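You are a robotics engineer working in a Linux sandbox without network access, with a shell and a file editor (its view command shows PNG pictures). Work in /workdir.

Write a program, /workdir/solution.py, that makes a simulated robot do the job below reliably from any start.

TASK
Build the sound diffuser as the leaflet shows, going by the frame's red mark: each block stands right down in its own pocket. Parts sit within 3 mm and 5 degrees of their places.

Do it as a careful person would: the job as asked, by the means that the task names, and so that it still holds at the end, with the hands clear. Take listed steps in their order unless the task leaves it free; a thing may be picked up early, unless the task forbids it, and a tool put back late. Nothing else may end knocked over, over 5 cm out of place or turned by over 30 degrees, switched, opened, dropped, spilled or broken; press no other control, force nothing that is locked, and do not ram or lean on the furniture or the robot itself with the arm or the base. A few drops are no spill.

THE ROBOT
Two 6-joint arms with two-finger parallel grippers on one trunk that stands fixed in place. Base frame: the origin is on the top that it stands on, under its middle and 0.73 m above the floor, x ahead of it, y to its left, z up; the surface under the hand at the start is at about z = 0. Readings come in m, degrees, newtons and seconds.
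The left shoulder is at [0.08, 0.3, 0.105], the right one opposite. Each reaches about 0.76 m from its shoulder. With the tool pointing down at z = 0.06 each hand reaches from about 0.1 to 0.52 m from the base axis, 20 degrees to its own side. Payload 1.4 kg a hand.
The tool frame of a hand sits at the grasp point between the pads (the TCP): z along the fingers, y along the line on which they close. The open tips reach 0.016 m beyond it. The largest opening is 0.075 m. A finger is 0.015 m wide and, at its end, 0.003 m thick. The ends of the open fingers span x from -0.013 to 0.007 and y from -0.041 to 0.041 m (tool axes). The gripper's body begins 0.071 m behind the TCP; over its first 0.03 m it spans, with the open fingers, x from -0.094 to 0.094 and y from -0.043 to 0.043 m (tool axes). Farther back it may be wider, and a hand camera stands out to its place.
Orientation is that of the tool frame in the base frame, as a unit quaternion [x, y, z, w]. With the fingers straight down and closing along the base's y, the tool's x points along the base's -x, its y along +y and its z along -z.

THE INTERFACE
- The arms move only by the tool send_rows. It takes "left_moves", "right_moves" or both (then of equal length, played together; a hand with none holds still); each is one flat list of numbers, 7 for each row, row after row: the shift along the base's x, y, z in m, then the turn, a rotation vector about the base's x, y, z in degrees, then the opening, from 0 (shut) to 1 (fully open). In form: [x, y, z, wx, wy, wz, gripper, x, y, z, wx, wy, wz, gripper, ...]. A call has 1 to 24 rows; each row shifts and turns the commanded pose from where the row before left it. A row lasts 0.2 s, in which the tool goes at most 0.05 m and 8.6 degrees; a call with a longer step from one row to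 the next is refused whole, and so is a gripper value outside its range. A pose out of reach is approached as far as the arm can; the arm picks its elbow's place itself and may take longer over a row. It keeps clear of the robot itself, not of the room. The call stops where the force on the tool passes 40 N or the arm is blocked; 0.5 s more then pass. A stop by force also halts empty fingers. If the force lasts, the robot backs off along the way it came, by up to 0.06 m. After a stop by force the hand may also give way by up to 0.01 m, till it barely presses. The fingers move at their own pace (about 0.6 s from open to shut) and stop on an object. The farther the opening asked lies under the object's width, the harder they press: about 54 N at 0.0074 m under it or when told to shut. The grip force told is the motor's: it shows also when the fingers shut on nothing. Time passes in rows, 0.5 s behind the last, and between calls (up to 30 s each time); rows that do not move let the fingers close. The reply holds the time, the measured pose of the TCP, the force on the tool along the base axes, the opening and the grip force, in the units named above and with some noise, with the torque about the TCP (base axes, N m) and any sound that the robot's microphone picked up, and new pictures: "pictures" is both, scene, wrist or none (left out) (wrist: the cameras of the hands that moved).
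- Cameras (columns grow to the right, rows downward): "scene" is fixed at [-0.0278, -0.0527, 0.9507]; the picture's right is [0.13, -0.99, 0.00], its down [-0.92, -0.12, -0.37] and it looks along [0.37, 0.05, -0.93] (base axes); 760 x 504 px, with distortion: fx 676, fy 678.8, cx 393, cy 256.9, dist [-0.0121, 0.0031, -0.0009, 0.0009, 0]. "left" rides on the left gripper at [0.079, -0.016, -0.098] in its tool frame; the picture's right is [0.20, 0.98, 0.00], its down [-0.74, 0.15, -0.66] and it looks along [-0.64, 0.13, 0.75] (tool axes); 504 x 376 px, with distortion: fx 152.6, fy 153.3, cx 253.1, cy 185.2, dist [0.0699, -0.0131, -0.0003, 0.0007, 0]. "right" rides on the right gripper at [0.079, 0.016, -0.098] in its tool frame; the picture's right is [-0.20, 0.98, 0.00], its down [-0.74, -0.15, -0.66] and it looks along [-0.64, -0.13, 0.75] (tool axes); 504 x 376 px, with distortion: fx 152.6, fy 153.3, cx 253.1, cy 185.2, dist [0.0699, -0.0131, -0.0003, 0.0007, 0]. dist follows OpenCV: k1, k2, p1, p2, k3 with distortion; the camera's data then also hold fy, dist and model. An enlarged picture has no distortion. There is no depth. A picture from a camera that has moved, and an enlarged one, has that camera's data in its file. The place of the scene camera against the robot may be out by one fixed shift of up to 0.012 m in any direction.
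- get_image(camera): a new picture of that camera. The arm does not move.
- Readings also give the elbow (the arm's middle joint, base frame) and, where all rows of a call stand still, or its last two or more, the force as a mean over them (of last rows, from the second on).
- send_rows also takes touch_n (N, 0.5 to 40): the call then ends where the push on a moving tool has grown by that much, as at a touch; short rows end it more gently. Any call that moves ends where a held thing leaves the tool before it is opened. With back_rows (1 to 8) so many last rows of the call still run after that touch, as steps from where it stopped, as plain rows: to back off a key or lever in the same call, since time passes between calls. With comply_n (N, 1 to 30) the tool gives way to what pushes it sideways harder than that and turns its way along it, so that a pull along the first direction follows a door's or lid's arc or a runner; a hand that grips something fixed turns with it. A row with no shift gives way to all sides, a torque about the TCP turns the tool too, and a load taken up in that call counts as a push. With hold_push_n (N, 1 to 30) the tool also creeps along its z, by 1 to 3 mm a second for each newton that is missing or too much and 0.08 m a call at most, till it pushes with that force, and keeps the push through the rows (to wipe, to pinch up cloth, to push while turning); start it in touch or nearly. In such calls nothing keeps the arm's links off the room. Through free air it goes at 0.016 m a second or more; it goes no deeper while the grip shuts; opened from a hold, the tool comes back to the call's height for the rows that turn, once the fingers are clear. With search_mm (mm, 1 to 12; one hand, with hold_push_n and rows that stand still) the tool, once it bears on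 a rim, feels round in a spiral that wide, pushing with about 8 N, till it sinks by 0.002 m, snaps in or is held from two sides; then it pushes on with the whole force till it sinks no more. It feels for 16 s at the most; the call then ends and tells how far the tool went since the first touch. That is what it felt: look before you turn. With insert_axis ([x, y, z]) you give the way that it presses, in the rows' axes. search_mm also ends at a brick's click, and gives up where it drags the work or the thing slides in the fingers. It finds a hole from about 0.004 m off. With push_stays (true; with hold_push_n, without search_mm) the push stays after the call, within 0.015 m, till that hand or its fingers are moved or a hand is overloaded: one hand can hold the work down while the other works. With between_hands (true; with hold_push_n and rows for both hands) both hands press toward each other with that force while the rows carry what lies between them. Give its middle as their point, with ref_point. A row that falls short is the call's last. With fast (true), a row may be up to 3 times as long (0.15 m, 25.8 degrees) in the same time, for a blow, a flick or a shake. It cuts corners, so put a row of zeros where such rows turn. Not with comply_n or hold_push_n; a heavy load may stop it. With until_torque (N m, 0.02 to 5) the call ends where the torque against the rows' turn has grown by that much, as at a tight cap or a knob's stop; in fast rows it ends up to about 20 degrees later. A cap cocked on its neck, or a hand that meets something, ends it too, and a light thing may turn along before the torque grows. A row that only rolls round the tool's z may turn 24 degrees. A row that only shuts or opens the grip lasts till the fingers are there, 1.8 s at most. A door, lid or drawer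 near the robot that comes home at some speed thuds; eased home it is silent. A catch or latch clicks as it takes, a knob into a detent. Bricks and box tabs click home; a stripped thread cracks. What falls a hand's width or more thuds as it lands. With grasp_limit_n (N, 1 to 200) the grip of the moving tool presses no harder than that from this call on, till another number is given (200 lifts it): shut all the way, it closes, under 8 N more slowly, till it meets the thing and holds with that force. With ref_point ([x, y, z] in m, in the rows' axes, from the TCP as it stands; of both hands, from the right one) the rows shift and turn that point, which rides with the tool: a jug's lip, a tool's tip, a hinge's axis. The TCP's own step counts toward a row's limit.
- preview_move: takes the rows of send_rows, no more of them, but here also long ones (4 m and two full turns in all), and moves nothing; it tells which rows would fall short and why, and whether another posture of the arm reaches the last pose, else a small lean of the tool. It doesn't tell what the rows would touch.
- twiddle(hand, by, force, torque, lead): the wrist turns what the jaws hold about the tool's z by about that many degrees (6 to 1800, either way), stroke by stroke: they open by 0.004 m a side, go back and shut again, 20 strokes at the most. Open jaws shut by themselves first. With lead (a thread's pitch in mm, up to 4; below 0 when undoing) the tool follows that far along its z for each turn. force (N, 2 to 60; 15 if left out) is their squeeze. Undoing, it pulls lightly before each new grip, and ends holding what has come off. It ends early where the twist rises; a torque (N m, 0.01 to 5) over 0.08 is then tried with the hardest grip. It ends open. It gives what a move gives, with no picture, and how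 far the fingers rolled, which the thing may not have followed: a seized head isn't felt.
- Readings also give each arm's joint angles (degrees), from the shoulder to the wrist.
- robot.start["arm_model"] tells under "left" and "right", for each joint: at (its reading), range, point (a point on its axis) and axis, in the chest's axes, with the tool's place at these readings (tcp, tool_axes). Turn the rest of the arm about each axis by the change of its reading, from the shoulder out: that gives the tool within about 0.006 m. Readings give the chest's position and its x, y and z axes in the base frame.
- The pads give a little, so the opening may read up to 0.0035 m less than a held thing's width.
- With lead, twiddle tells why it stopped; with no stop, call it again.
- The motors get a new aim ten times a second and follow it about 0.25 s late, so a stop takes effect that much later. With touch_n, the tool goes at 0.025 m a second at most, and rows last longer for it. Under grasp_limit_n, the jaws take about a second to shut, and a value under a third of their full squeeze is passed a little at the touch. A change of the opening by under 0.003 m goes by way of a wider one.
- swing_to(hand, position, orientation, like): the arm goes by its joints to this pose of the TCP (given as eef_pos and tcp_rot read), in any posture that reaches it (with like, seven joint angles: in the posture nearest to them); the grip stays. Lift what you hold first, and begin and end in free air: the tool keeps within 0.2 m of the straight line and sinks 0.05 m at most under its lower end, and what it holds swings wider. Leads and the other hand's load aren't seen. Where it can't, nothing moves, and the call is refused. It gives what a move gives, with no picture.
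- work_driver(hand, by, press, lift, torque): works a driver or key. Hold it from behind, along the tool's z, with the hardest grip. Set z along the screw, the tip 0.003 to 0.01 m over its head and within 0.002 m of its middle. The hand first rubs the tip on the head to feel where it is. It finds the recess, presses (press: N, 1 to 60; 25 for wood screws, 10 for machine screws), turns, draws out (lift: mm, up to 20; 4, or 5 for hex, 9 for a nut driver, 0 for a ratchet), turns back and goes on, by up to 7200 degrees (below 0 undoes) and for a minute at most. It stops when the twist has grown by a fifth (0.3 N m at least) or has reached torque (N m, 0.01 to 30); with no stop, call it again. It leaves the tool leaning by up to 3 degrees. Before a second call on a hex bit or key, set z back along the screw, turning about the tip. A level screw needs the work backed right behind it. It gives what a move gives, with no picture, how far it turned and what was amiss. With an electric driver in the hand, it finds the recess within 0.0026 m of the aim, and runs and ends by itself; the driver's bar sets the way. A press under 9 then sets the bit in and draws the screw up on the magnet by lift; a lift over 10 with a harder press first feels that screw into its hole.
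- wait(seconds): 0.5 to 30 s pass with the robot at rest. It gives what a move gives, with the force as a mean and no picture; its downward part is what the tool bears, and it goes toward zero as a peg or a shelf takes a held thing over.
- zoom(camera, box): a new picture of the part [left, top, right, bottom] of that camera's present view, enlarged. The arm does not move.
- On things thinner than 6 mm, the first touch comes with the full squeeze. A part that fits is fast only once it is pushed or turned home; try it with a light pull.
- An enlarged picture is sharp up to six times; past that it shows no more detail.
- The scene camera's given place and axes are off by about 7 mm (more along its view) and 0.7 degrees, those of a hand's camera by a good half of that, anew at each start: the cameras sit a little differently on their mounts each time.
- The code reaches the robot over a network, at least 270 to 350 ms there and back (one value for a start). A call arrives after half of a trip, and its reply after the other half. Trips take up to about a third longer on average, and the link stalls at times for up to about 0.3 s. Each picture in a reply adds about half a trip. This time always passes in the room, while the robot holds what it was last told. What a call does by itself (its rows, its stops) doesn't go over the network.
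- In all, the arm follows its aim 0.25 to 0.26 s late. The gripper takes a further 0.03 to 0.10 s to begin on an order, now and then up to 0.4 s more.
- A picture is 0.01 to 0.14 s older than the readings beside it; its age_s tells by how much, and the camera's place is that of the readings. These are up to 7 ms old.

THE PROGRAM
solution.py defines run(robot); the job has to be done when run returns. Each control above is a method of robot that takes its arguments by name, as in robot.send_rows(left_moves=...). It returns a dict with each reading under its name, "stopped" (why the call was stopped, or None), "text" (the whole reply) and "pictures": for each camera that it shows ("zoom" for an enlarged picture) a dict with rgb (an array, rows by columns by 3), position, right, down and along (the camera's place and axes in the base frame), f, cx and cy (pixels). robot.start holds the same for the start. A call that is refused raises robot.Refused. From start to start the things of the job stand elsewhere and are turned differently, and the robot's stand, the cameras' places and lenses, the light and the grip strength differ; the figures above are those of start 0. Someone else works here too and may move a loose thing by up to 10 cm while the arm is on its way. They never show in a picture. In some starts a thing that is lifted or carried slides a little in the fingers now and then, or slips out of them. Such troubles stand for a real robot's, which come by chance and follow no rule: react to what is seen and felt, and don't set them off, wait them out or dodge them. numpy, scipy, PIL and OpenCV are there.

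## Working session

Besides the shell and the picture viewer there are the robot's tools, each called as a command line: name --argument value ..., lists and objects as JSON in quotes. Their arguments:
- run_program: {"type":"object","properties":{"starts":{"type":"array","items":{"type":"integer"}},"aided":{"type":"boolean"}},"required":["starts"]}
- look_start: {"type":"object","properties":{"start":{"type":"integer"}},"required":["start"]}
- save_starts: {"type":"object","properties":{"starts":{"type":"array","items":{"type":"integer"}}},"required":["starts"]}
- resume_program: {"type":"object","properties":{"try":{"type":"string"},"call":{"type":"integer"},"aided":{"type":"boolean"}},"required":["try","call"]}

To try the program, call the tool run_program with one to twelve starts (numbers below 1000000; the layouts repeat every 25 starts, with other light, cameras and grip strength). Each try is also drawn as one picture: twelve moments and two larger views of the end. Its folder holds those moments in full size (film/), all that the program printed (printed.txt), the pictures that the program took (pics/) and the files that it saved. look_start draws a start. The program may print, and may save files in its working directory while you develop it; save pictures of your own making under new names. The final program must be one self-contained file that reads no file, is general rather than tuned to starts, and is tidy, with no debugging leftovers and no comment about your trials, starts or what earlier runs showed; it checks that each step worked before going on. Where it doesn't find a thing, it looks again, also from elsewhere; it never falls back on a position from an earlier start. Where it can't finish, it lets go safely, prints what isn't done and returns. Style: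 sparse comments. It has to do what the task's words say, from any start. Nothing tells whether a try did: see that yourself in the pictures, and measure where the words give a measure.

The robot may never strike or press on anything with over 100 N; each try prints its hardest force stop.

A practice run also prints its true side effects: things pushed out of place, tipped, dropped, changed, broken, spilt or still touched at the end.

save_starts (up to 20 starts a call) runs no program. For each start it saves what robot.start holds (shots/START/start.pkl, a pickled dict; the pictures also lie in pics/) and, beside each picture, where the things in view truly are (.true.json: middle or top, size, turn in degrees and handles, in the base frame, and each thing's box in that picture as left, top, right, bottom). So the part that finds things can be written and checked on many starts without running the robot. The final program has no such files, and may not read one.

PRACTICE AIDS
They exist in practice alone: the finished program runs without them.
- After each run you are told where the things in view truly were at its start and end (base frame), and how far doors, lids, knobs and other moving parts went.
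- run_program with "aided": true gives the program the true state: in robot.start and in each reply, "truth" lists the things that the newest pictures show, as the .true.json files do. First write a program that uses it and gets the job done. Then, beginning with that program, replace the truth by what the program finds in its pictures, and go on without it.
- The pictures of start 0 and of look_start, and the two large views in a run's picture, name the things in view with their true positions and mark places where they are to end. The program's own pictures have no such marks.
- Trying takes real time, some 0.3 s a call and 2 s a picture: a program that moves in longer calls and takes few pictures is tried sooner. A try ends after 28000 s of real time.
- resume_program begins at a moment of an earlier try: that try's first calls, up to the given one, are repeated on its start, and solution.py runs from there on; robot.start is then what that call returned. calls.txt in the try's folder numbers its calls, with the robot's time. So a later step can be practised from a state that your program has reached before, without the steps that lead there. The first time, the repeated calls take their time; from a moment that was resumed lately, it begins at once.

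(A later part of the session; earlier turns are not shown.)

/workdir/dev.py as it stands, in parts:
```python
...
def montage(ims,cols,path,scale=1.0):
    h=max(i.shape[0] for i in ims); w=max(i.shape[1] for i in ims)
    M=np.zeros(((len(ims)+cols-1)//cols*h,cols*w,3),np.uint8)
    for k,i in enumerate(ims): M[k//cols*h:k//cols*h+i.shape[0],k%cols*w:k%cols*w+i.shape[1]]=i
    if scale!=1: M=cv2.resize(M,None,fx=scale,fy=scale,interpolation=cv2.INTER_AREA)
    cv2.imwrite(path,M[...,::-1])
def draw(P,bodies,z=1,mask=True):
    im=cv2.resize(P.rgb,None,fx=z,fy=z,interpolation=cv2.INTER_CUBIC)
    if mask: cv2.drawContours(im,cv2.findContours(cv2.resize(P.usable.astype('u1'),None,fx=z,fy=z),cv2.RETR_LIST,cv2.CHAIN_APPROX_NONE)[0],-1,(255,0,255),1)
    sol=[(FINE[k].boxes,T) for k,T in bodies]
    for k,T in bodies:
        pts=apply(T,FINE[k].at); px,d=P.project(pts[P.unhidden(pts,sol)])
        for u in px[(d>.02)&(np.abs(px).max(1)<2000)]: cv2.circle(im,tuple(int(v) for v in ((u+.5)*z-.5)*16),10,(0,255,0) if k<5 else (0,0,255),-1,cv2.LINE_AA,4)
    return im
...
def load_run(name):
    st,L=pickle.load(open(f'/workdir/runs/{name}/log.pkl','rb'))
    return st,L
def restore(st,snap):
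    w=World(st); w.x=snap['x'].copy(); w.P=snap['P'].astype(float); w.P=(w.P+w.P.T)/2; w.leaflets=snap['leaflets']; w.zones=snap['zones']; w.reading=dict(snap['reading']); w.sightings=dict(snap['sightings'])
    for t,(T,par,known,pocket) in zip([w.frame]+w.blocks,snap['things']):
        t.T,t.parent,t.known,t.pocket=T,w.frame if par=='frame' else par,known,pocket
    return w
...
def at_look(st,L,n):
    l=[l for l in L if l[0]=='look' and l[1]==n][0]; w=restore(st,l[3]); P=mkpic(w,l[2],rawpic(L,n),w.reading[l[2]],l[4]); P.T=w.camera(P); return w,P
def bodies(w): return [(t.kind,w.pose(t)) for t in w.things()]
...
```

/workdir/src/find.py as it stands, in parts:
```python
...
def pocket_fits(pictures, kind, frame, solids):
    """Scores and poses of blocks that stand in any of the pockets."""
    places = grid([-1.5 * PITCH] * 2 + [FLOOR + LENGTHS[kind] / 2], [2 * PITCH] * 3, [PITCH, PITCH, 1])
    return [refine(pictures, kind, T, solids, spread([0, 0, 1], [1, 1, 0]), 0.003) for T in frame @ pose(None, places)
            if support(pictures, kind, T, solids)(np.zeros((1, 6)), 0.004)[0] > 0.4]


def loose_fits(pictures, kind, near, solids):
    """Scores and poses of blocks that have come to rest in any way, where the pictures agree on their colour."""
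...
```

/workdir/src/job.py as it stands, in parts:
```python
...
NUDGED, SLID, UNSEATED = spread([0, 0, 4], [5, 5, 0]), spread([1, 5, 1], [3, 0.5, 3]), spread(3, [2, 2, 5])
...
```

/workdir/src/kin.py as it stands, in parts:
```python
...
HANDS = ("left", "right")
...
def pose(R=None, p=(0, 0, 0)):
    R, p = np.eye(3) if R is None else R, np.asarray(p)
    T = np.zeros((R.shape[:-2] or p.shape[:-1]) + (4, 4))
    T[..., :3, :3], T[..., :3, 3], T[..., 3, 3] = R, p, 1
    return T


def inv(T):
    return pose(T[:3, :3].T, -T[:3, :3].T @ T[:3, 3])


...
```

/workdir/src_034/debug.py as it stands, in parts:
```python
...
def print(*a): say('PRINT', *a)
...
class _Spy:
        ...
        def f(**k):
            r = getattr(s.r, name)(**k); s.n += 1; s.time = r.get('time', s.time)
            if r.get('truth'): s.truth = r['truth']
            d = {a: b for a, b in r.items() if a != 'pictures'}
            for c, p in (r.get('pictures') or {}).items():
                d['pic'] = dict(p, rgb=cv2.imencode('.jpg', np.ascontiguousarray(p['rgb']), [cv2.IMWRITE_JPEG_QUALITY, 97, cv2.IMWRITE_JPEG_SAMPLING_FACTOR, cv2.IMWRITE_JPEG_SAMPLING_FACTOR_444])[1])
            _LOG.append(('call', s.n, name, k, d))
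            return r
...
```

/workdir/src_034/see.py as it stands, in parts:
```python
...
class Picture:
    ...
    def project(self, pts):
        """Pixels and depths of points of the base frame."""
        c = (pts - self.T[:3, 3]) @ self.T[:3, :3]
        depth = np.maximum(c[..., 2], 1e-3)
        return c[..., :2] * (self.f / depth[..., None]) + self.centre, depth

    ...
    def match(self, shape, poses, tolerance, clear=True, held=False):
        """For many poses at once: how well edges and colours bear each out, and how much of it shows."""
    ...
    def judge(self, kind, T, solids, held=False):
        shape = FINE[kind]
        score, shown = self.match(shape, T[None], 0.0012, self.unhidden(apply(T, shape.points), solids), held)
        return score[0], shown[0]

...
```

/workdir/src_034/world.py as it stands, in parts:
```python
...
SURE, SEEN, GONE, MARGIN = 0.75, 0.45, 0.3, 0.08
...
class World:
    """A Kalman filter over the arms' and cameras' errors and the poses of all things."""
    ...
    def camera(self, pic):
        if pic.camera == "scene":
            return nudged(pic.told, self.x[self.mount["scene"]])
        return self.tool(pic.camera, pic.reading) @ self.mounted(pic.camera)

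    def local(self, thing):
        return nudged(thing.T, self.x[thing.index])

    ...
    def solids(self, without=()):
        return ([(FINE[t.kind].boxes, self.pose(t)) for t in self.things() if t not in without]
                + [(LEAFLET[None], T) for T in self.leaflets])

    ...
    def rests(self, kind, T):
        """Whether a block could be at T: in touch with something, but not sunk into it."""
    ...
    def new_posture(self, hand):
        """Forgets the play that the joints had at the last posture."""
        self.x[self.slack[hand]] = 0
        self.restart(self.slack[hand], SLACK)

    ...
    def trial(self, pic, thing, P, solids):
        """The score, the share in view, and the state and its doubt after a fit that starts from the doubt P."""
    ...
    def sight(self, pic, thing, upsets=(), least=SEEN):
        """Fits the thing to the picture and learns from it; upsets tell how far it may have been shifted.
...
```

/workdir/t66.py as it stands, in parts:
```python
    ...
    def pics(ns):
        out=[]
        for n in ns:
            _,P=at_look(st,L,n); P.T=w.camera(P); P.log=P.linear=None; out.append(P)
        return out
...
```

```bash
cd /workdir && sed -n 166,184p runs/036_start45017/log.txt | cut -c1-220; grep -n "b1 " runs/036_start45017/log.txt | sed -n 6,40p | cut -c1-150;  echo; sed -n 550,625p runs/036_start44023/log.txt | cut -c1-220
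```

```text
PLACE (2, 0) q [-52.0, 24.0, 91.0, 57.0, 7.0, 37.0] cost 2.1
  #100 t233 l 24  stopped in row 23 (left hand): the held thing left the tool; the commanded pose is now the measured one tcp [288.0, 9.0, 89.0] miss [-0.4, -0.8, -1.9] F [0.0, 0.4, 0.5] gap 0.03 foot [0.06, -0.19, 35.52
!! Trouble in travel stopped in row 23 (left hand): the held thing left the tool; the commanded pose is now the measured one
PRINT short block: stopped in row 23 (left hand): the held thing left the tool; the commanded pose is now the measured one
FORGET b1 [288.0, 4.0, 69.0]
  #101 t235 l 3   tcp [288.0, 9.0, 89.0] miss [-0.1, 0.0, 0.1] F [0.3, 0.6, 0.1] gap 0.055 
  #102 t237 l 8   tcp [287.0, 10.0, 149.0] miss [-0.9, 0.7, -0.1] F [-1.3, 1.1, 0.0] gap 0.055 
SEARCH [0.28797592 0.00389901 0.06929393]
VIEW left [290.0, -1.0, 20.0]
  #103 t242 l 21   tcp [262.0, -86.0, 219.0] miss [1.9, -0.9, -1.7] F [2.5, -2.4, 1.4] gap 0.055 
  #104 look l f 330 drift [-0.9, 0.2, -0.3]
      see frame True 0.61/0.84 0.61/0.84 [-1.0, -1.0, 0.8] [-0.3, 0.1, -0.1]
VIEW left [290.0, -1.0, 20.0]
  #105 t247 l 14   tcp [266.0, 22.0, 233.0] miss [0.6, -0.6, 0.8] F [-1.4, 0.1, -2.4] gap 0.055 
  #106 look l f 390 drift [0.2, -0.1, 0.3]
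      see frame True 0.65/0.86 0.66/0.85 [0.1, -0.0, 1.4] [-0.1, 0.1, 0.1]
      see b2 True 0.68/0.57 0.69/0.57 [-0.0, -0.2, -0.4] [-0.1, -0.0, 0.0]
SEATED b1 True [1.7, -0.1, -0.0] [-0.0, 0.0]
FOUND 16 faint [] leaflets [[456.0, 454.0], [513.0, -70.0]]
183:SEATED b1 True [1.7, -0.1, -0.0] [-0.0, 0.0]
248:      see b1 True 0.37/0.55 [0.3, -0.0, 0.1] [0.1, 0.0, -0.2]
255:      see b1 True 0.29/0.46 [-0.2, -0.1, 0.1] [-0.0, 0.0, 0.0]
284:      see b1 False 0.16/0.17 [-0.0, -0.0, 0.0] [0.0, 0.0, -0.0]
584:      see b1 True 0.31/0.47 [-0.1, 0.1, 0.0] [-0.0, -0.0, 0.0]
621:      see b1 True 0.34/0.55 [-0.1, -0.1, -0.1] [0.0, -0.0, 0.1]
638:      see b1 True 0.45/0.52 [2.1, -2.0, 2.3] [-0.1, -0.0, -0.0]
646:      see b1 True 0.48/0.52 [-0.3, -1.6, 0.8] [-0.2, 0.1, 0.4]

PLACE (3, 3) q [-27.0, -29.0, 125.0, 71.0, -2.0, -28.0] cost 0
  #355 t609 r 21   tcp [133.0, -355.0, 194.0] miss [-2.4, 1.1, -0.9] F [0.0, 1.3, -2.2] gap 0.042 foot [-1.53, -0.12, 85.64] tilt [-17.2, 8.0] yaw 1.3
  #356 look r f 330 drift [0.5, -0.0, -0.4]
      see b15 True 0.51/0.56 0.52/0.56 0.66/0.63 [-10.1, 2.6, 20.9] [0.9, 8.4, -2.5]
      see frame True 0.65/0.77 0.65/0.76 [-1.0, 0.7, -2.3] [0.1, 0.4, -0.1]
      see b3 True 0.64/0.59 [-0.0, -0.1, -0.1] [0.0, 0.1, -0.0]
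      see b11 True 0.73/0.53 [-0.1, -0.1, -0.1] [0.0, -0.1, 0.1]
    => foot [-21.52, 3.1, 107.13] tilt [-8.5, 8.0] yaw -1.3 held [-19.4, -0.9, 29.0]
PRINT extra long block: it has slid in the fingers
PLACE (3, 3) q [-32.0, -37.0, 134.0, 67.0, -5.0, -34.0] cost 0
  #358 t613 r 5   tcp [161.0, -367.0, 194.0] miss [1.2, 0.6, 0.5] F [-0.8, -1.4, -2.0] gap 0.042 foot [1.04, 0.45, 100.41] tilt [-2.9, 1.4] yaw -0.1
  #359 look r f 291 drift [-0.2, -0.2, -0.4]
      see b15 None 0.41/0.39 0.58/0.53 0.47/0.53 [-0.0, 0.0, -0.0] [0.0, 0.0, 0.0]
      see frame True 0.76/0.84 [0.4, 0.6, -0.7] [0.2, -0.1, 0.1]
      see b3 True 0.83/0.53 [0.0, -0.0, -0.1] [-0.0, 0.0, -0.0]
      see b11 True 0.50/0.54 [0.0, 0.1, 0.0] [-0.0, -0.1, 0.3]
    => foot [0.9, 0.38, 99.3] tilt [-2.4, 1.6] yaw -0.4 held [-19.4, -0.9, 29.0]
  #360 t616 r 3 {'touch_n': 12} TOUCH tcp [158.0, -367.0, 191.0] miss [-4.6, 2.5, 14.9] F [-1.6, 0.5, 2.5] gap 0.0418 foot [-3.45, 0.98, 96.88] tilt [-1.2, 1.0] yaw 0.0
  #361 look r f 304 drift [0.0, -0.1, 0.1]
      see b15 None 0.22/0.39 0.51/0.48 0.57/0.48 [-0.0, 0.0, 0.0] [0.0, -0.0, 0.0]
      see frame True 0.78/0.87 [0.5, 1.0, -0.8] [0.3, -0.1, 0.1]
      see b3 True 0.83/0.52 [-0.0, 0.0, -0.0] [-0.0, 0.0, 0.0]
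    => foot [-3.41, 0.53, 96.92] tilt [-1.3, 1.1] yaw -0.0 held [-19.4, -0.9, 29.0]
  #362 t619 r 7 {'touch_n': 12} TOUCH tcp [151.0, -364.0, 187.0] miss [-11.6, 5.7, 74.5] F [-1.1, 0.7, 3.1] gap 0.0416 foot [-11.51, 2.43, 93.24] tilt [-0.9, 1.5] yaw -0.3
  #363 t621 r 7 {'touch_n': 12} TOUCH tcp [144.0, -362.0, 184.0] miss [-18.9, 8.1, 70.8] F [-0.9, -0.1, -0.9] gap 0.0416 foot [-18.86, 4.13, 89.41] tilt [-0.8, 1.8] yaw -0.4
  #364 t622 r 6 {'touch_n': 12} TOUCH tcp [139.0, -359.0, 181.0] miss [-23.6, 10.4, 67.8] F [-0.7, 0.4, 0.0] gap 0.0416 foot [22.62, 6.42, 86.37] tilt [-0.6, 1.7] yaw -0.5
  #365 t624 r 6 {'touch_n': 12} TOUCH tcp [134.0, -357.0, 176.0] miss [-29.0, 12.8, 62.6] F [-0.2, 0.5, -0.5] gap 0.0416 foot [16.46, 7.95, 80.95] tilt [-0.1, 2.1] yaw -0.6
!! Trouble in place the block does not go in
PRINT extra long block: the block does not go in
PLACE (1, 0) q [18.0, -16.0, 123.0, 55.0, 5.0, 15.0] cost 0.4
  #367 t628 r 13   tcp [266.0, -236.0, 191.0] miss [3.6, -1.8, -2.3] F [-0.4, 0.0, -0.7] gap 0.0416 foot [3.43, -1.54, 96.77] tilt [-0.1, 0.2] yaw -0.4
  #368 look r f 296 drift [-0.1, 0.5, 0.1]
      see b15 False 0.18/0.18 0.50/0.44 0.57/0.45 [-0.0, 0.0, 0.0] [-0.0, 0.0, 0.0]
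!! Trouble in sight_load the block is not seen in the hand
PRINT extra long block: the block is not seen in the hand
PLACE (0, 2) q [-7.0, -9.0, 118.0, 53.0, -0.0, -9.0] cost 1.9
  #370 t632 r 10   tcp [304.0, -331.0, 192.0] miss [-0.5, -1.3, -0.1] F [0.5, 0.6, 0.5] gap 0.0416 foot [-0.76, -0.81, 97.92] tilt [0.1, -0.2] yaw -0.0
  #371 look r f 304 drift [-0.2, 0.0, -0.1]
      see b15 True 0.23/0.26 0.58/0.54 0.57/0.54 [14.3, -0.1, 7.8] [-0.3, -1.6, -0.1]
      see frame True 0.73/0.80 0.74/0.80 [0.9, 0.3, -0.8] [0.1, -0.1, -0.1]
      see b8 True 0.18/0.49 [0.0, -0.1, 0.1] [0.0, 0.0, 0.0]
    => foot [14.1, -0.41, 106.15] tilt [-1.3, 0.4] yaw -0.0 held [-35.2, -0.6, 24.8]
PRINT extra long block: it has slid in the fingers
PLACE (3, 3) q [-35.0, -39.0, 136.0, 68.0, -5.0, -37.0] cost 3
  #373 t637 r 11   tcp [144.0, -363.0, 185.0] miss [0.6, 2.0, 2.3] F [-0.2, 0.0, -0.1] gap 0.0416 foot [0.36, 2.69, 101.13] tilt [-5.1, 2.9] yaw 0.4
  #374 look r f 298 drift [-0.2, 0.0, -0.2]
      see b15 None 0.29/0.32 0.49/0.42 0.60/0.47 [-0.0, 0.0, 0.0] [0.0, 0.0, -0.0]
      see frame True 0.68/0.78 0.70/0.78 [0.5, 0.9, -0.6] [0.3, -0.1, 0.1]
      see b11 True 0.57/0.58 [0.0, 0.0, -0.0] [-0.0, -0.0, 0.0]
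    => foot [0.34, 1.99, 101.37] tilt [-5.1, 3.0] yaw -0.0 held [-35.1, -0.6, 24.8]
  #375 t640 r 3 {'touch_n': 12}  tcp [143.0, -367.0, 176.0] miss [-6.2, 2.6, 6.0] F [-4.7, 1.7, 6.5] gap 0.0416 foot [-6.38, 1.83, 87.96] tilt [-0.1, 0.3] yaw -0.4
  #376 t642 r 2 {'touch_n': 12}  tcp [142.0, -367.0, 174.0] miss [-7.2, 2.1, 3.6] F [-6.0, 1.5, 10.0] gap 0.0416 foot [-8.8, 1.73, 85.1] tilt [1.1, 0.1] yaw -0.2
  #377 t643 r 2 {'touch_n': 12}  tcp [141.0, -367.0, 170.0] miss [-8.4, 2.4, -0.5] F [-7.0, 1.6, 10.0] gap 0.0416 foot [-11.49, 2.37, 80.6] tilt [2.3, -0.3] yaw -0.2
  #378 t644 r 2 {'touch_n': 12}  tcp [140.0, -367.0, 168.0] miss [-9.5, 2.7, -2.6] F [-8.4, 1.1, 9.1] gap 0.0414 foot [-13.07, 2.38, 78.31] tilt [2.7, -0.2] yaw -0.2
  #379 t646 r 3 {'touch_n': 12}  tcp [163.0, -373.0, 145.0] miss [13.9, -4.2, -4.4] F [-2.1, 1.0, 3.6] gap 0.0414 foot [16.99, -2.26, 59.01] tilt [-2.5, -0.5] yaw 0.7
  #380 t647 r 3 {'touch_n': 12}  tcp [163.0, -374.0, 146.0] miss [14.0, -4.3, -3.6] F [-1.4, -0.8, -0.2] gap 0.0414 foot [16.82, -3.23, 59.56] tilt [-2.4, 0.2] yaw 0.8
  #381 t649 r 3 {'touch_n': 12}  tcp [154.0, -371.0, 149.0] miss [4.9, -1.5, -0.4] F [-0.2, 0.4, -2.2] gap 0.0414 foot [5.97, -1.65, 61.97] tilt [-1.0, 0.3] yaw -0.1
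  #382 t650 r 2 {'touch_n': 12}  tcp [149.0, -369.0, 151.0] miss [-0.0, -0.1, 1.1] F [0.6, 0.2, -0.9] gap 0.0414 foot [0.47, 0.04, 63.28] tilt [-0.4, -0.1] yaw -0.2
  #383 t652 r 4 {'touch_n': 12}  tcp [149.0, -368.0, 121.0] miss [-0.5, 0.9, 0.7] F [0.3, -0.1, -0.4] gap 0.0414 foot [-0.75, 0.63, 32.62] tilt [0.1, 0.1] yaw -0.1
  #384 t653 r 2 {'touch_n': 12}  tcp [148.0, -369.0, 118.0] miss [-1.2, 0.8, 8.1] F [-1.8, -0.3, 7.7] gap 0.0414 foot [-1.13, 0.27, 30.07] tilt [-0.2, 0.3] yaw 0.0
  #385 look r f 344 drift [0.2, -0.0, -0.2]
      see b15 False 0.21/0.13 0.42/0.17 0.40/0.17 [-0.0, 0.0, 0.0] [0.0, 0.0, -0.0]
!! Trouble in sight_load the block is not seen in the hand
PRINT extra long block: the block is not seen in the hand
PLACE [290.0, -495.0, 52.0] q [-40.0, -3.0, 118.0, 48.0, 1.0, -5.0] cost 0.0
  #387 t659 r 18   tcp [261.0, -471.0, 86.0] miss [1.3, -0.8, -7.4] F [0.8, 0.1, -0.7] gap 0.0414 
  #388 look r f 402 drift [0.5, -0.0, -0.3]
      see b15 False 0.11/0.12 0.19/0.12 0.16/0.12 [-0.0, 0.0, 0.0] [-0.0, -0.0, 0.0]
!! Trouble in sight_load the block is not seen in the hand
PRINT extra long block: the block is not seen in the hand
PLACE (1, 0) q [18.0, -18.0, 126.0, 56.0, 5.0, 15.0] cost 3.5
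  #390 t665 r 20   tcp [248.0, -236.0, 185.0] miss [-1.4, -1.7, -1.0] F [1.3, -0.5, -0.4] gap 0.0414 foot [-2.0, -1.63, 96.86] tilt [0.4, 0.0] yaw -0.2
  #391 look r f 316 drift [-0.3, -0.1, 0.1]
      see b15 False 0.25/0.10 0.40/0.15 0.44/0.14 [0.0, -0.0, 0.0] [0.0, 0.0, 0.0]
!! Trouble in sight_load the block is not seen in the hand
PRINT extra long block: the block is not seen in the hand
```

```bash
cd /workdir && cat > t94.py <<'EOF'
exec(open('dev.py').read())
name=sys.argv[1]; st,L=load_run(name); ims=[]
for n in map(int,sys.argv[2:]):
    w,P=at_look(st,L,n)
    nxt=[l for l in L if l[0] in('look','pick','end') and l[1]>n][0]
    a=P.rgb.copy(); a=(255*(a/255.)**0.7).astype('u1'); P.rgb=a
    b=draw(P,bodies(w),1); cv2.putText(b,str(n),(2,16),0,.6,(0,255,0),2); ims+=[b]
montage(ims,3,'m.png',min(1,1500/3/ims[0].shape[1]))
EOF
python3 t94.py 036_start44023 356 359 361 368 371 374 385 388 391
```

```text
(no output)
```

View /workdir/m.png

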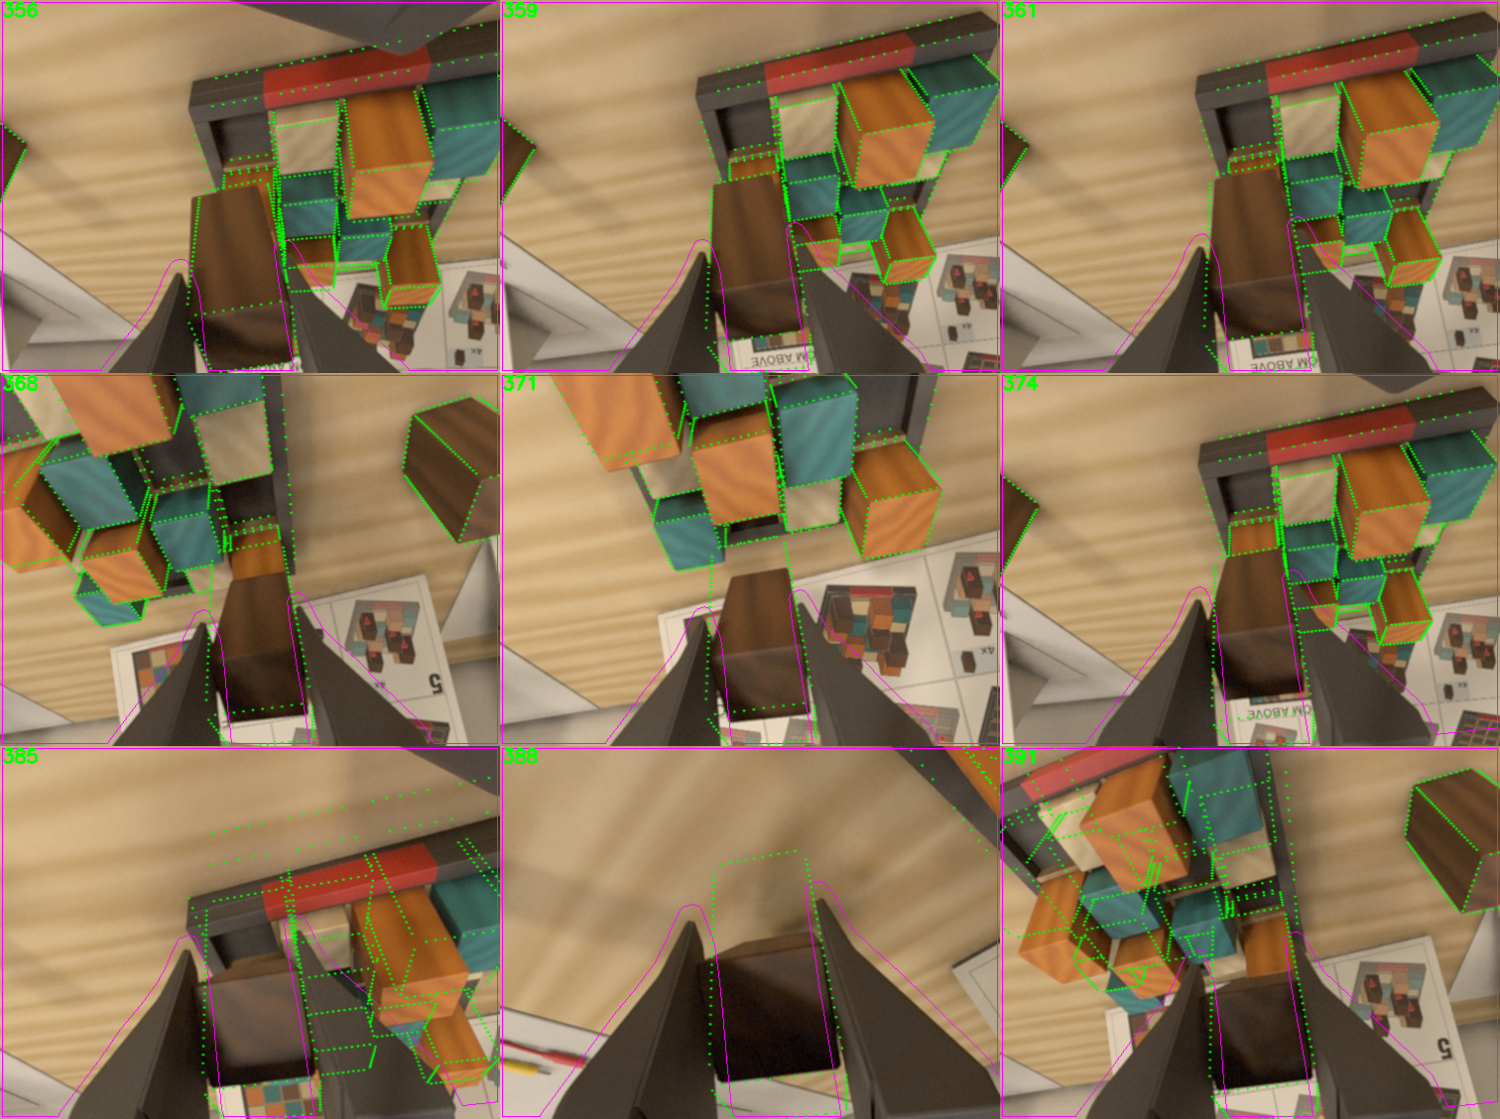

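```bash
cd /workdir && cat > t95.py <<'EOF'
exec(open('dev.py').read())
name=sys.argv[1]; st,L=load_run(name); ims=[]
bi=int(sys.argv[2]); ns=list(map(int,sys.argv[3:]))
for n in ns:
    w,P=at_look(st,L,n)
    b=w.blocks[bi]
    if not b.known:
        w2=restore(st,[l for l in L if l[0]=='pick' and l[1]>=n][0][3]); T=w.pose(w.frame)@w2.local(w2.blocks[bi])
    else: T=w.pose(b)
    c=P.project(T[:3,3][None])[0][0]; r=int(.06*P.f/np.linalg.norm(T[:3,3]-P.T[:3,3]))
    im=draw(P,[(b.kind,T)],3,False); im=cv2.getRectSubPix(im,(6*r,6*r),tuple((c*3).tolist())); im=cv2.resize(im,(370,370)); cv2.putText(im,str(n),(2,16),0,.6,(0,255,0),2); ims.append(im)
montage(ims,4,'m.png')
EOF
awk '/look/{l=$1} /see b1 /{print l, $0}' runs/036_start45017/log.txt | cut -c1-80; grep -E " look " runs/036_start45017/log.txt | awk '{print $1}' | tr '\n' ' ' | cut -c1-500
```

```text
#42       see b1 True 0.77/0.83 [-1.3, -2.1, -0.5] [-0.0, 0.0, -0.3]
#42       see b1 True 0.80/0.87 [-0.7, -0.7, -2.5] [0.0, 0.2, 0.2]
#96       see b1 True 0.54/0.56 0.37/0.51 [-1.0, -0.3, 0.7] [-0.1, 0.1, 1.2]
#147       see b1 True 0.37/0.55 [0.3, -0.0, 0.1] [0.1, 0.0, -0.2]
#150       see b1 True 0.29/0.46 [-0.2, -0.1, 0.1] [-0.0, 0.0, 0.0]
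#168       see b1 False 0.16/0.17 [-0.0, -0.0, 0.0] [0.0, 0.0, -0.0]
#355       see b1 True 0.31/0.47 [-0.1, 0.1, 0.0] [-0.0, -0.0, 0.0]
#378       see b1 True 0.34/0.55 [-0.1, -0.1, -0.1] [0.0, -0.0, 0.1]
#388       see b1 True 0.45/0.52 [2.1, -2.0, 2.3] [-0.1, -0.0, -0.0]
#391       see b1 True 0.48/0.52 [-0.3, -1.6, 0.8] [-0.2, 0.1, 0.4]
#5 #8 #11 #13 #16 #20 #22 #24 #28 #31 #33 #36 #39 #42 #44 #47 #51 #53 #58 #61 #64 #67 #72 #74 #79 #82 #86 #89 #94 #96 #104 #106 #111 #113 #118 #121 #126 #133 #136 #140 #142 #147 #150 #154 #157 #161 #163 #168 #172 #177 #180 #184 #186 #191 #194 #199 #202 #207 #209 #215 #218 #221 #224 #228 #230 #235 #243 #248 #251 #255 #257 #262 #266 #269 #272 #276 #278 #283 #286 #290 #296 #300 #303 #308 #310 #315 #320 #325 #328 #332 #334 #341 #343 #348 #350 #355 #360 #363 #366 #371 #373 #378 #384 #388 #391 #395 #3
```

```bash
cd /workdir && python3 t95.py 036_start45017 1 104 106 118 147 150 168 355 378
```

```text
(no output)
```

View /workdir/m.png

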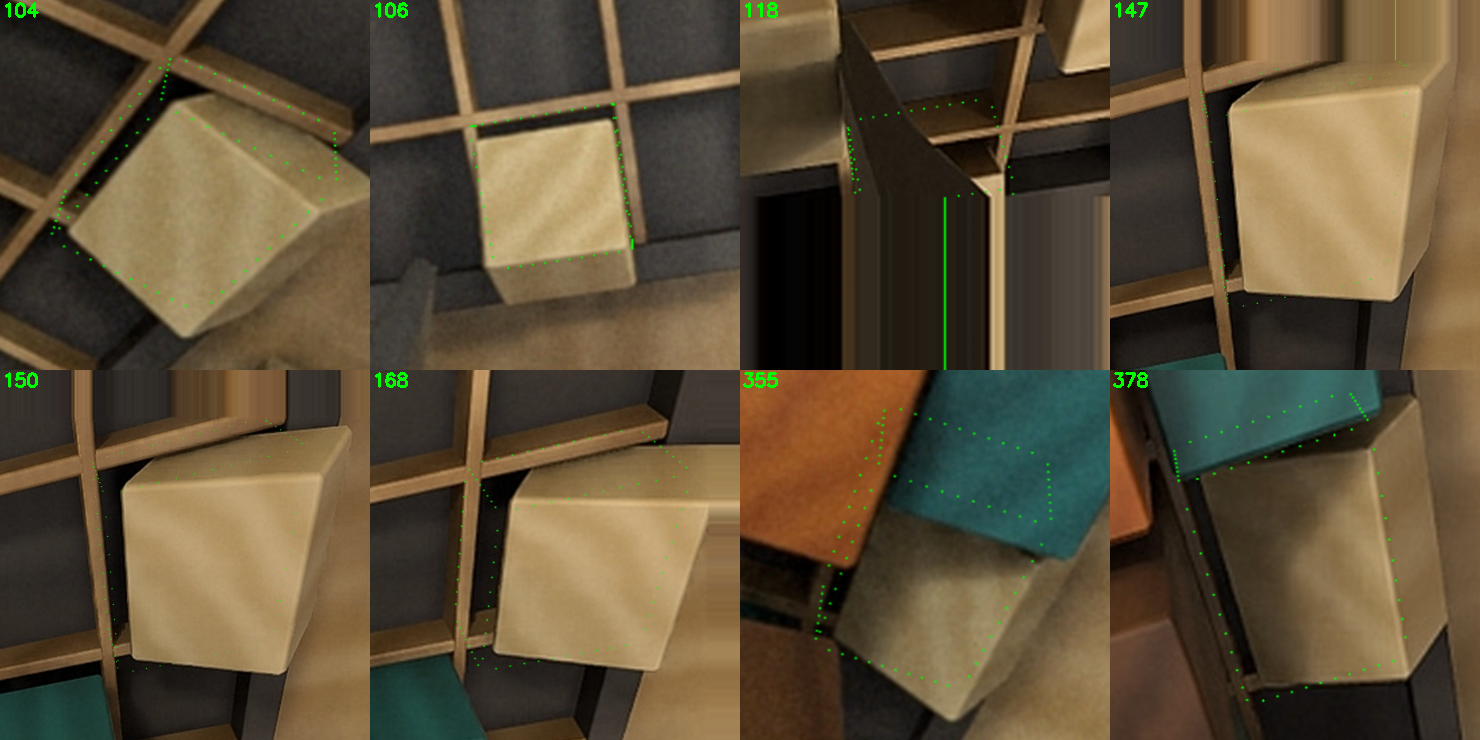

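```bash
cd /workdir && cat > t96.py <<'EOF'
exec(open('dev.py').read())
name=sys.argv[1]; st,L=load_run(name)
bi=int(sys.argv[2]); ns=list(map(int,sys.argv[3:]))
w,P=at_look(st,L,ns[-1]); pics=[]
for n in ns:
    w1,P=at_look(st,L,n); w1.sight(P,w1.frame,[NUDGED]); pics.append(P)
w=w1
for h in HANDS: w.new_posture(h)
for P in pics: P.T=w.camera(P)
b=w.blocks[bi]; kind=b.kind; F=w.pose(w.frame); solids=w.solids(); near=b.T[:3,3]
def show(tag,fits):
    for s,T in sorted(fits,key=lambda f:-f[0])[:6]:
        print(tag,round(s,2),(inv(F)@T)[:3,3],'tilt',round(math.degrees(math.acos(np.abs(T[2,:3]).max()))),'rests',w.rests(kind,T),[np.round(P.judge(kind,T,solids),2).tolist() for P in pics])
for k in range(2):
    show('pocket',pocket_fits(pics,kind,F,solids)); t=time.time(); show('loose',loose_fits(pics,kind,near,solids)); print(time.time()-t)
EOF
python3 t96.py 036_start45017 1 104 106
```

```text
pocket 0.74 [-0.022  0.07   0.033] tilt 0 rests True [[0.48, 0.64], [0.89, 1.0]]
pocket 0.71 [-0.07  -0.025  0.033] tilt 0 rests False [[0.89, 0.52], [0.94, 0.66]]
pocket 0.67 [0.071 0.022 0.033] tilt 0 rests False [[0.83, 0.35], [0.96, 0.62]]
loose 0.31 [-0.124 -0.008  0.049] tilt 8 rests True [[0.32, 1.0], [0.19, 1.0]]
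loose 0.3 [-0.128 -0.009  0.03 ] tilt 42 rests True [[0.45, 0.74], [0.22, 0.89]]
loose 0.3 [-0.124 -0.003  0.048] tilt 37 rests True [[0.11, 0.86], [0.41, 1.0]]
loose 0.3 [-0.128 -0.009  0.028] tilt 40 rests True [[0.44, 0.74], [0.21, 0.85]]
loose 0.3 [-0.128 -0.01   0.024] tilt 41 rests True [[0.46, 0.75], [0.21, 0.83]]
loose 0.3 [-0.127 -0.009  0.026] tilt 41 rests True [[0.42, 0.75], [0.21, 0.83]]
0.879594087600708
pocket 0.74 [-0.022  0.07   0.033] tilt 0 rests True [[0.47, 0.61], [0.89, 1.0]]
pocket 0.71 [-0.07  -0.024  0.033] tilt 0 rests False [[0.89, 0.52], [0.95, 0.62]]
pocket 0.68 [0.071 0.023 0.033] tilt 0 rests False [[0.83, 0.35], [0.96, 0.7]]
loose 0.32 [-0.126 -0.006  0.067] tilt 8 rests False [[0.37, 0.98], [0.09, 1.0]]
loose 0.31 [-0.128 -0.008  0.033] tilt 43 rests True [[0.46, 0.73], [0.18, 0.87]]
loose 0.3 [-0.128 -0.009  0.027] tilt 38 rests True [[0.44, 0.75], [0.22, 0.85]]
loose 0.3 [-0.128 -0.009  0.026] tilt 38 rests True [[0.42, 0.75], [0.2, 0.83]]
loose 0.3 [-0.128 -0.008  0.028] tilt 40 rests True [[0.44, 0.75], [0.22, 0.86]]
loose 0.3 [-0.129 -0.008  0.03 ] tilt 45 rests True [[0.5, 0.75], [0.17, 0.92]]
0.8790097236633301
```

```bash
cd /workdir && cat > t97.py <<'EOF'
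import re,glob,numpy as np,collections
S=collections.defaultdict(list); odd=[]
for f in sorted(glob.glob('runs/02[2-9]_*/log.txt')+glob.glob('runs/03*_*/log.txt')):
    L=open(f).read().split('\n'); 
    for i,l in enumerate(L):
        if l.startswith('    =>') or 'Trouble in sight_load' in l:
            j=i
            while ' look ' not in L[j]: j-=1
            m=re.match(r'\s+see b(\d+) (\w+) ((?:[\d.]+/[\d.]+ )*)(.*)',L[j+1])
            if not m: continue
            k=int(m[1])//4; tr=[tuple(map(float,t.split('/'))) for t in m[3].split()]
            mv=eval(m[4].replace('] [','],['))
            if not tr: odd.append((f[5:-8],L[j].split()[0],L[j+1].strip())); continue
            big=np.linalg.norm(mv[0])>5 or np.linalg.norm(mv[1])>4
            if '44023' in f: continue
            if m[2]=='True' and not big: S[k].append(tr[0])
            else: odd.append((f[5:-8],L[j].split()[0],L[j+1].strip()))
for k in range(4): print(k,len(S[k]),np.percentile(np.array(S[k]),[0,1,5,50],axis=0).T.round(2).tolist())
for o in odd: print(*o)
EOF
python3 t97.py | cut -c1-150
```

```text
0 1194 [[0.37, 0.53, 0.6, 0.73], [0.53, 0.61, 0.68, 0.86]]
1 1087 [[0.4, 0.56, 0.62, 0.76], [0.72, 0.81, 0.86, 0.91]]
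2 1103 [[0.36, 0.59, 0.65, 0.78], [0.42, 0.56, 0.74, 0.91]]
3 1127 [[0.31, 0.61, 0.68, 0.79], [0.48, 0.6, 0.68, 0.81]]
022_start106 #175 see b4 True 0.79/0.91 [0.2, 0.2, -11.8] [0.5, 1.4, 0.2]
022_start106 #224 see b6 True 0.77/0.91 [-1.6, 0.0, -4.8] [0.2, 0.8, 0.1]
022_start109 #288 see b10 None 0.65/0.44 0.74/0.44 0.68/0.44 [0.0, -0.0, 0.0] [0.0, 0.0, 0.0]
022_start110 #232 see b9 True 0.33/0.46 0.73/0.76 0.73/0.76 [0.0, -1.0, -5.6] [-0.3, 0.1, 0.1]
022_start110 #272 see b10 True 0.82/0.86 [-0.4, -1.6, -6.2] [-0.1, 0.1, -0.3]
023_start146 #439 see b15 True 0.68/0.80 0.71/0.80 0.78/0.92 [-0.6, 0.5, 11.2] [-0.2, 0.0, 1.2]
023_start146 #445 see b15 True 0.48/0.49 0.52/0.53 0.58/0.67 [-0.2, -1.0, 5.2] [-0.5, 2.2, -4.0]
023_start146 #452 see b15 True 0.41/0.46 0.51/0.55 0.74/0.72 [0.3, 1.0, -16.2] [1.1, -1.1, 3.8]
023_start172 #191 see b0 True 0.80/0.88 [0.5, -0.4, -5.9] [3.3, -1.0, 0.8]
024_start161 #425 see b13 True 0.76/0.82 [-2.1, 0.7, -6.2] [-0.4, 2.6, 0.4]
025_start11017 #236 see b11 True 0.16/0.40 0.66/0.63 0.56/0.66 [-0.1, -12.1, 4.0] [-25.6, -0.2, 0.2]
025_start4006 #187 see b7 True 0.82/0.91 [0.0, 0.3, -6.2] [-0.0, 0.4, 0.1]
025_start5008 #55 see b3 True 0.74/0.88 0.73/0.88 0.76/0.88 [-0.9, 0.3, -5.2] [-0.8, -0.3, -0.2]
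026_start13019 #331 see b13 True 0.35/0.55 0.76/0.86 [-0.0, -0.3, -5.5] [0.0, 0.0, 0.0]
026_start19000 #150 see b6 True 0.64/0.90 0.78/0.91 [-0.1, -0.3, -15.9] [-0.2, 6.0, 0.2]
026_start19000 #262 see b10 True 0.40/0.51 0.76/0.81 [0.5, -0.8, -5.1] [-0.1, -0.6, 0.1]
026_start21003 #355 see b11 True 0.79/0.84 [0.6, -0.1, -6.9] [2.0, -0.2, 0.3]
026_start21003 #448 see b9 True 0.80/0.92 [0.4, 0.2, -11.6] [0.1, 1.3, 0.1]
026_start22007 #429 see b15 True 0.79/0.81 [0.4, 0.1, -5.8] [0.1, 1.1, -0.3]
027_start25022 #472 see b14 True 0.81/0.89 [-0.5, -0.1, -5.5] [0.2, 1.3, -0.4]
027_start26011 #418 see b14 True 0.87/0.81 [-1.9, 0.4, -6.0] [-0.2, 3.0, 0.6]
027_start28014 #249 see b4 True 0.70/0.91 0.75/0.91 0.74/0.91 [-0.1, -0.1, -16.1] [-0.3, 1.6, 0.4]
027_start35022 #318 see b10 True 0.83/0.90 [0.1, 0.6, -6.2] [-0.4, -0.3, -0.5]
034_start31012 #303 see b10 True 0.81/0.93 [0.5, 3.3, 4.3] [1.0, -0.3, 0.2]
034_start500049 #411 see b13 True 0.82/0.86 [-1.6, 0.7, -6.5] [0.1, 2.7, 0.6]
034_start500067 #236 see b10 True 0.09/0.28 0.43/0.54 0.72/0.81 [-0.4, -14.3, 4.6] [-28.5, 0.4, -0.3]
036_start45017 #283 see b8 True 0.84/0.94 [-0.0, 0.5, -5.9] [0.0, 0.2, -0.3]
036_start46004 #386 see b12 True 0.86/0.85 [-0.7, 0.4, -6.0] [0.0, 1.2, 0.3]
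036_start48006 #98 see b1 True 0.40/0.43 0.50/0.84 0.85/0.87 [0.9, 2.8, -33.0] [24.5, 1.3, -1.1]
```

```bash
cd /workdir && cat > t98.py <<'EOF'
exec(open('dev.py').read())
out=[]
names=[f.split('/')[1] for f in sorted(glob.glob('runs/03[46]_start*/log.pkl'))][int(sys.argv[1])::2]
for name in names:
    st,L=load_run(name); tint=World(st).tint
    globals()['table_tint']=lambda pic,_t={id(p):tint[c] for c,p in st['pictures'].items()}: _t[id(pic)]
    for l in L:
        if l[0]!='look' or not any(t[3] for t in l[3]['things']): continue
        w,P=at_look(st,L,l[1])
        if not any(b.pocket and P.judge(b.kind,w.pose(b),w.solids([b]))[1]>.3 for b in w.blocks): continue
        fr=w.sight(P,w.frame,[NUDGED])
        for i,b in enumerate(w.blocks):
            if not b.pocket: continue
            so=w.solids([b]); P.T=w.camera(P)
            if P.judge(b.kind,w.pose(b),so)[1]<.3: continue
            r=w.trial(P,b,w.P,so); o=None
            if r[0]<.55 and r[2]>.4:
                PP=w.P.copy(); PP[b.index,b.index]+=np.square(3*UNSEATED); o=w.trial(P,b,PP,so)
                o=(o[0],o[1],o[2],o[3][b.index])
            out.append((name,l[1],i,fr,r[0],r[1],r[2],o))
            if r[1]>SEEN: w.x,w.P=r[3],r[4]
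    exec(compile(open('src/see.py').read(),'see','exec'))
pickle.dump(out,open(f'tmp/seated{sys.argv[1]}.pkl','wb'))
EOF
(timeout 570 python3 t98.py 0 & timeout 570 python3 t98.py 1; wait); ls -la tmp/seated*
```

```text
-rw-r--r-- 1 agent agent 295568 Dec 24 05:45 tmp/seated0.pkl
-rw-r--r-- 1 agent agent 306358 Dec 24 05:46 tmp/seated1.pkl
```

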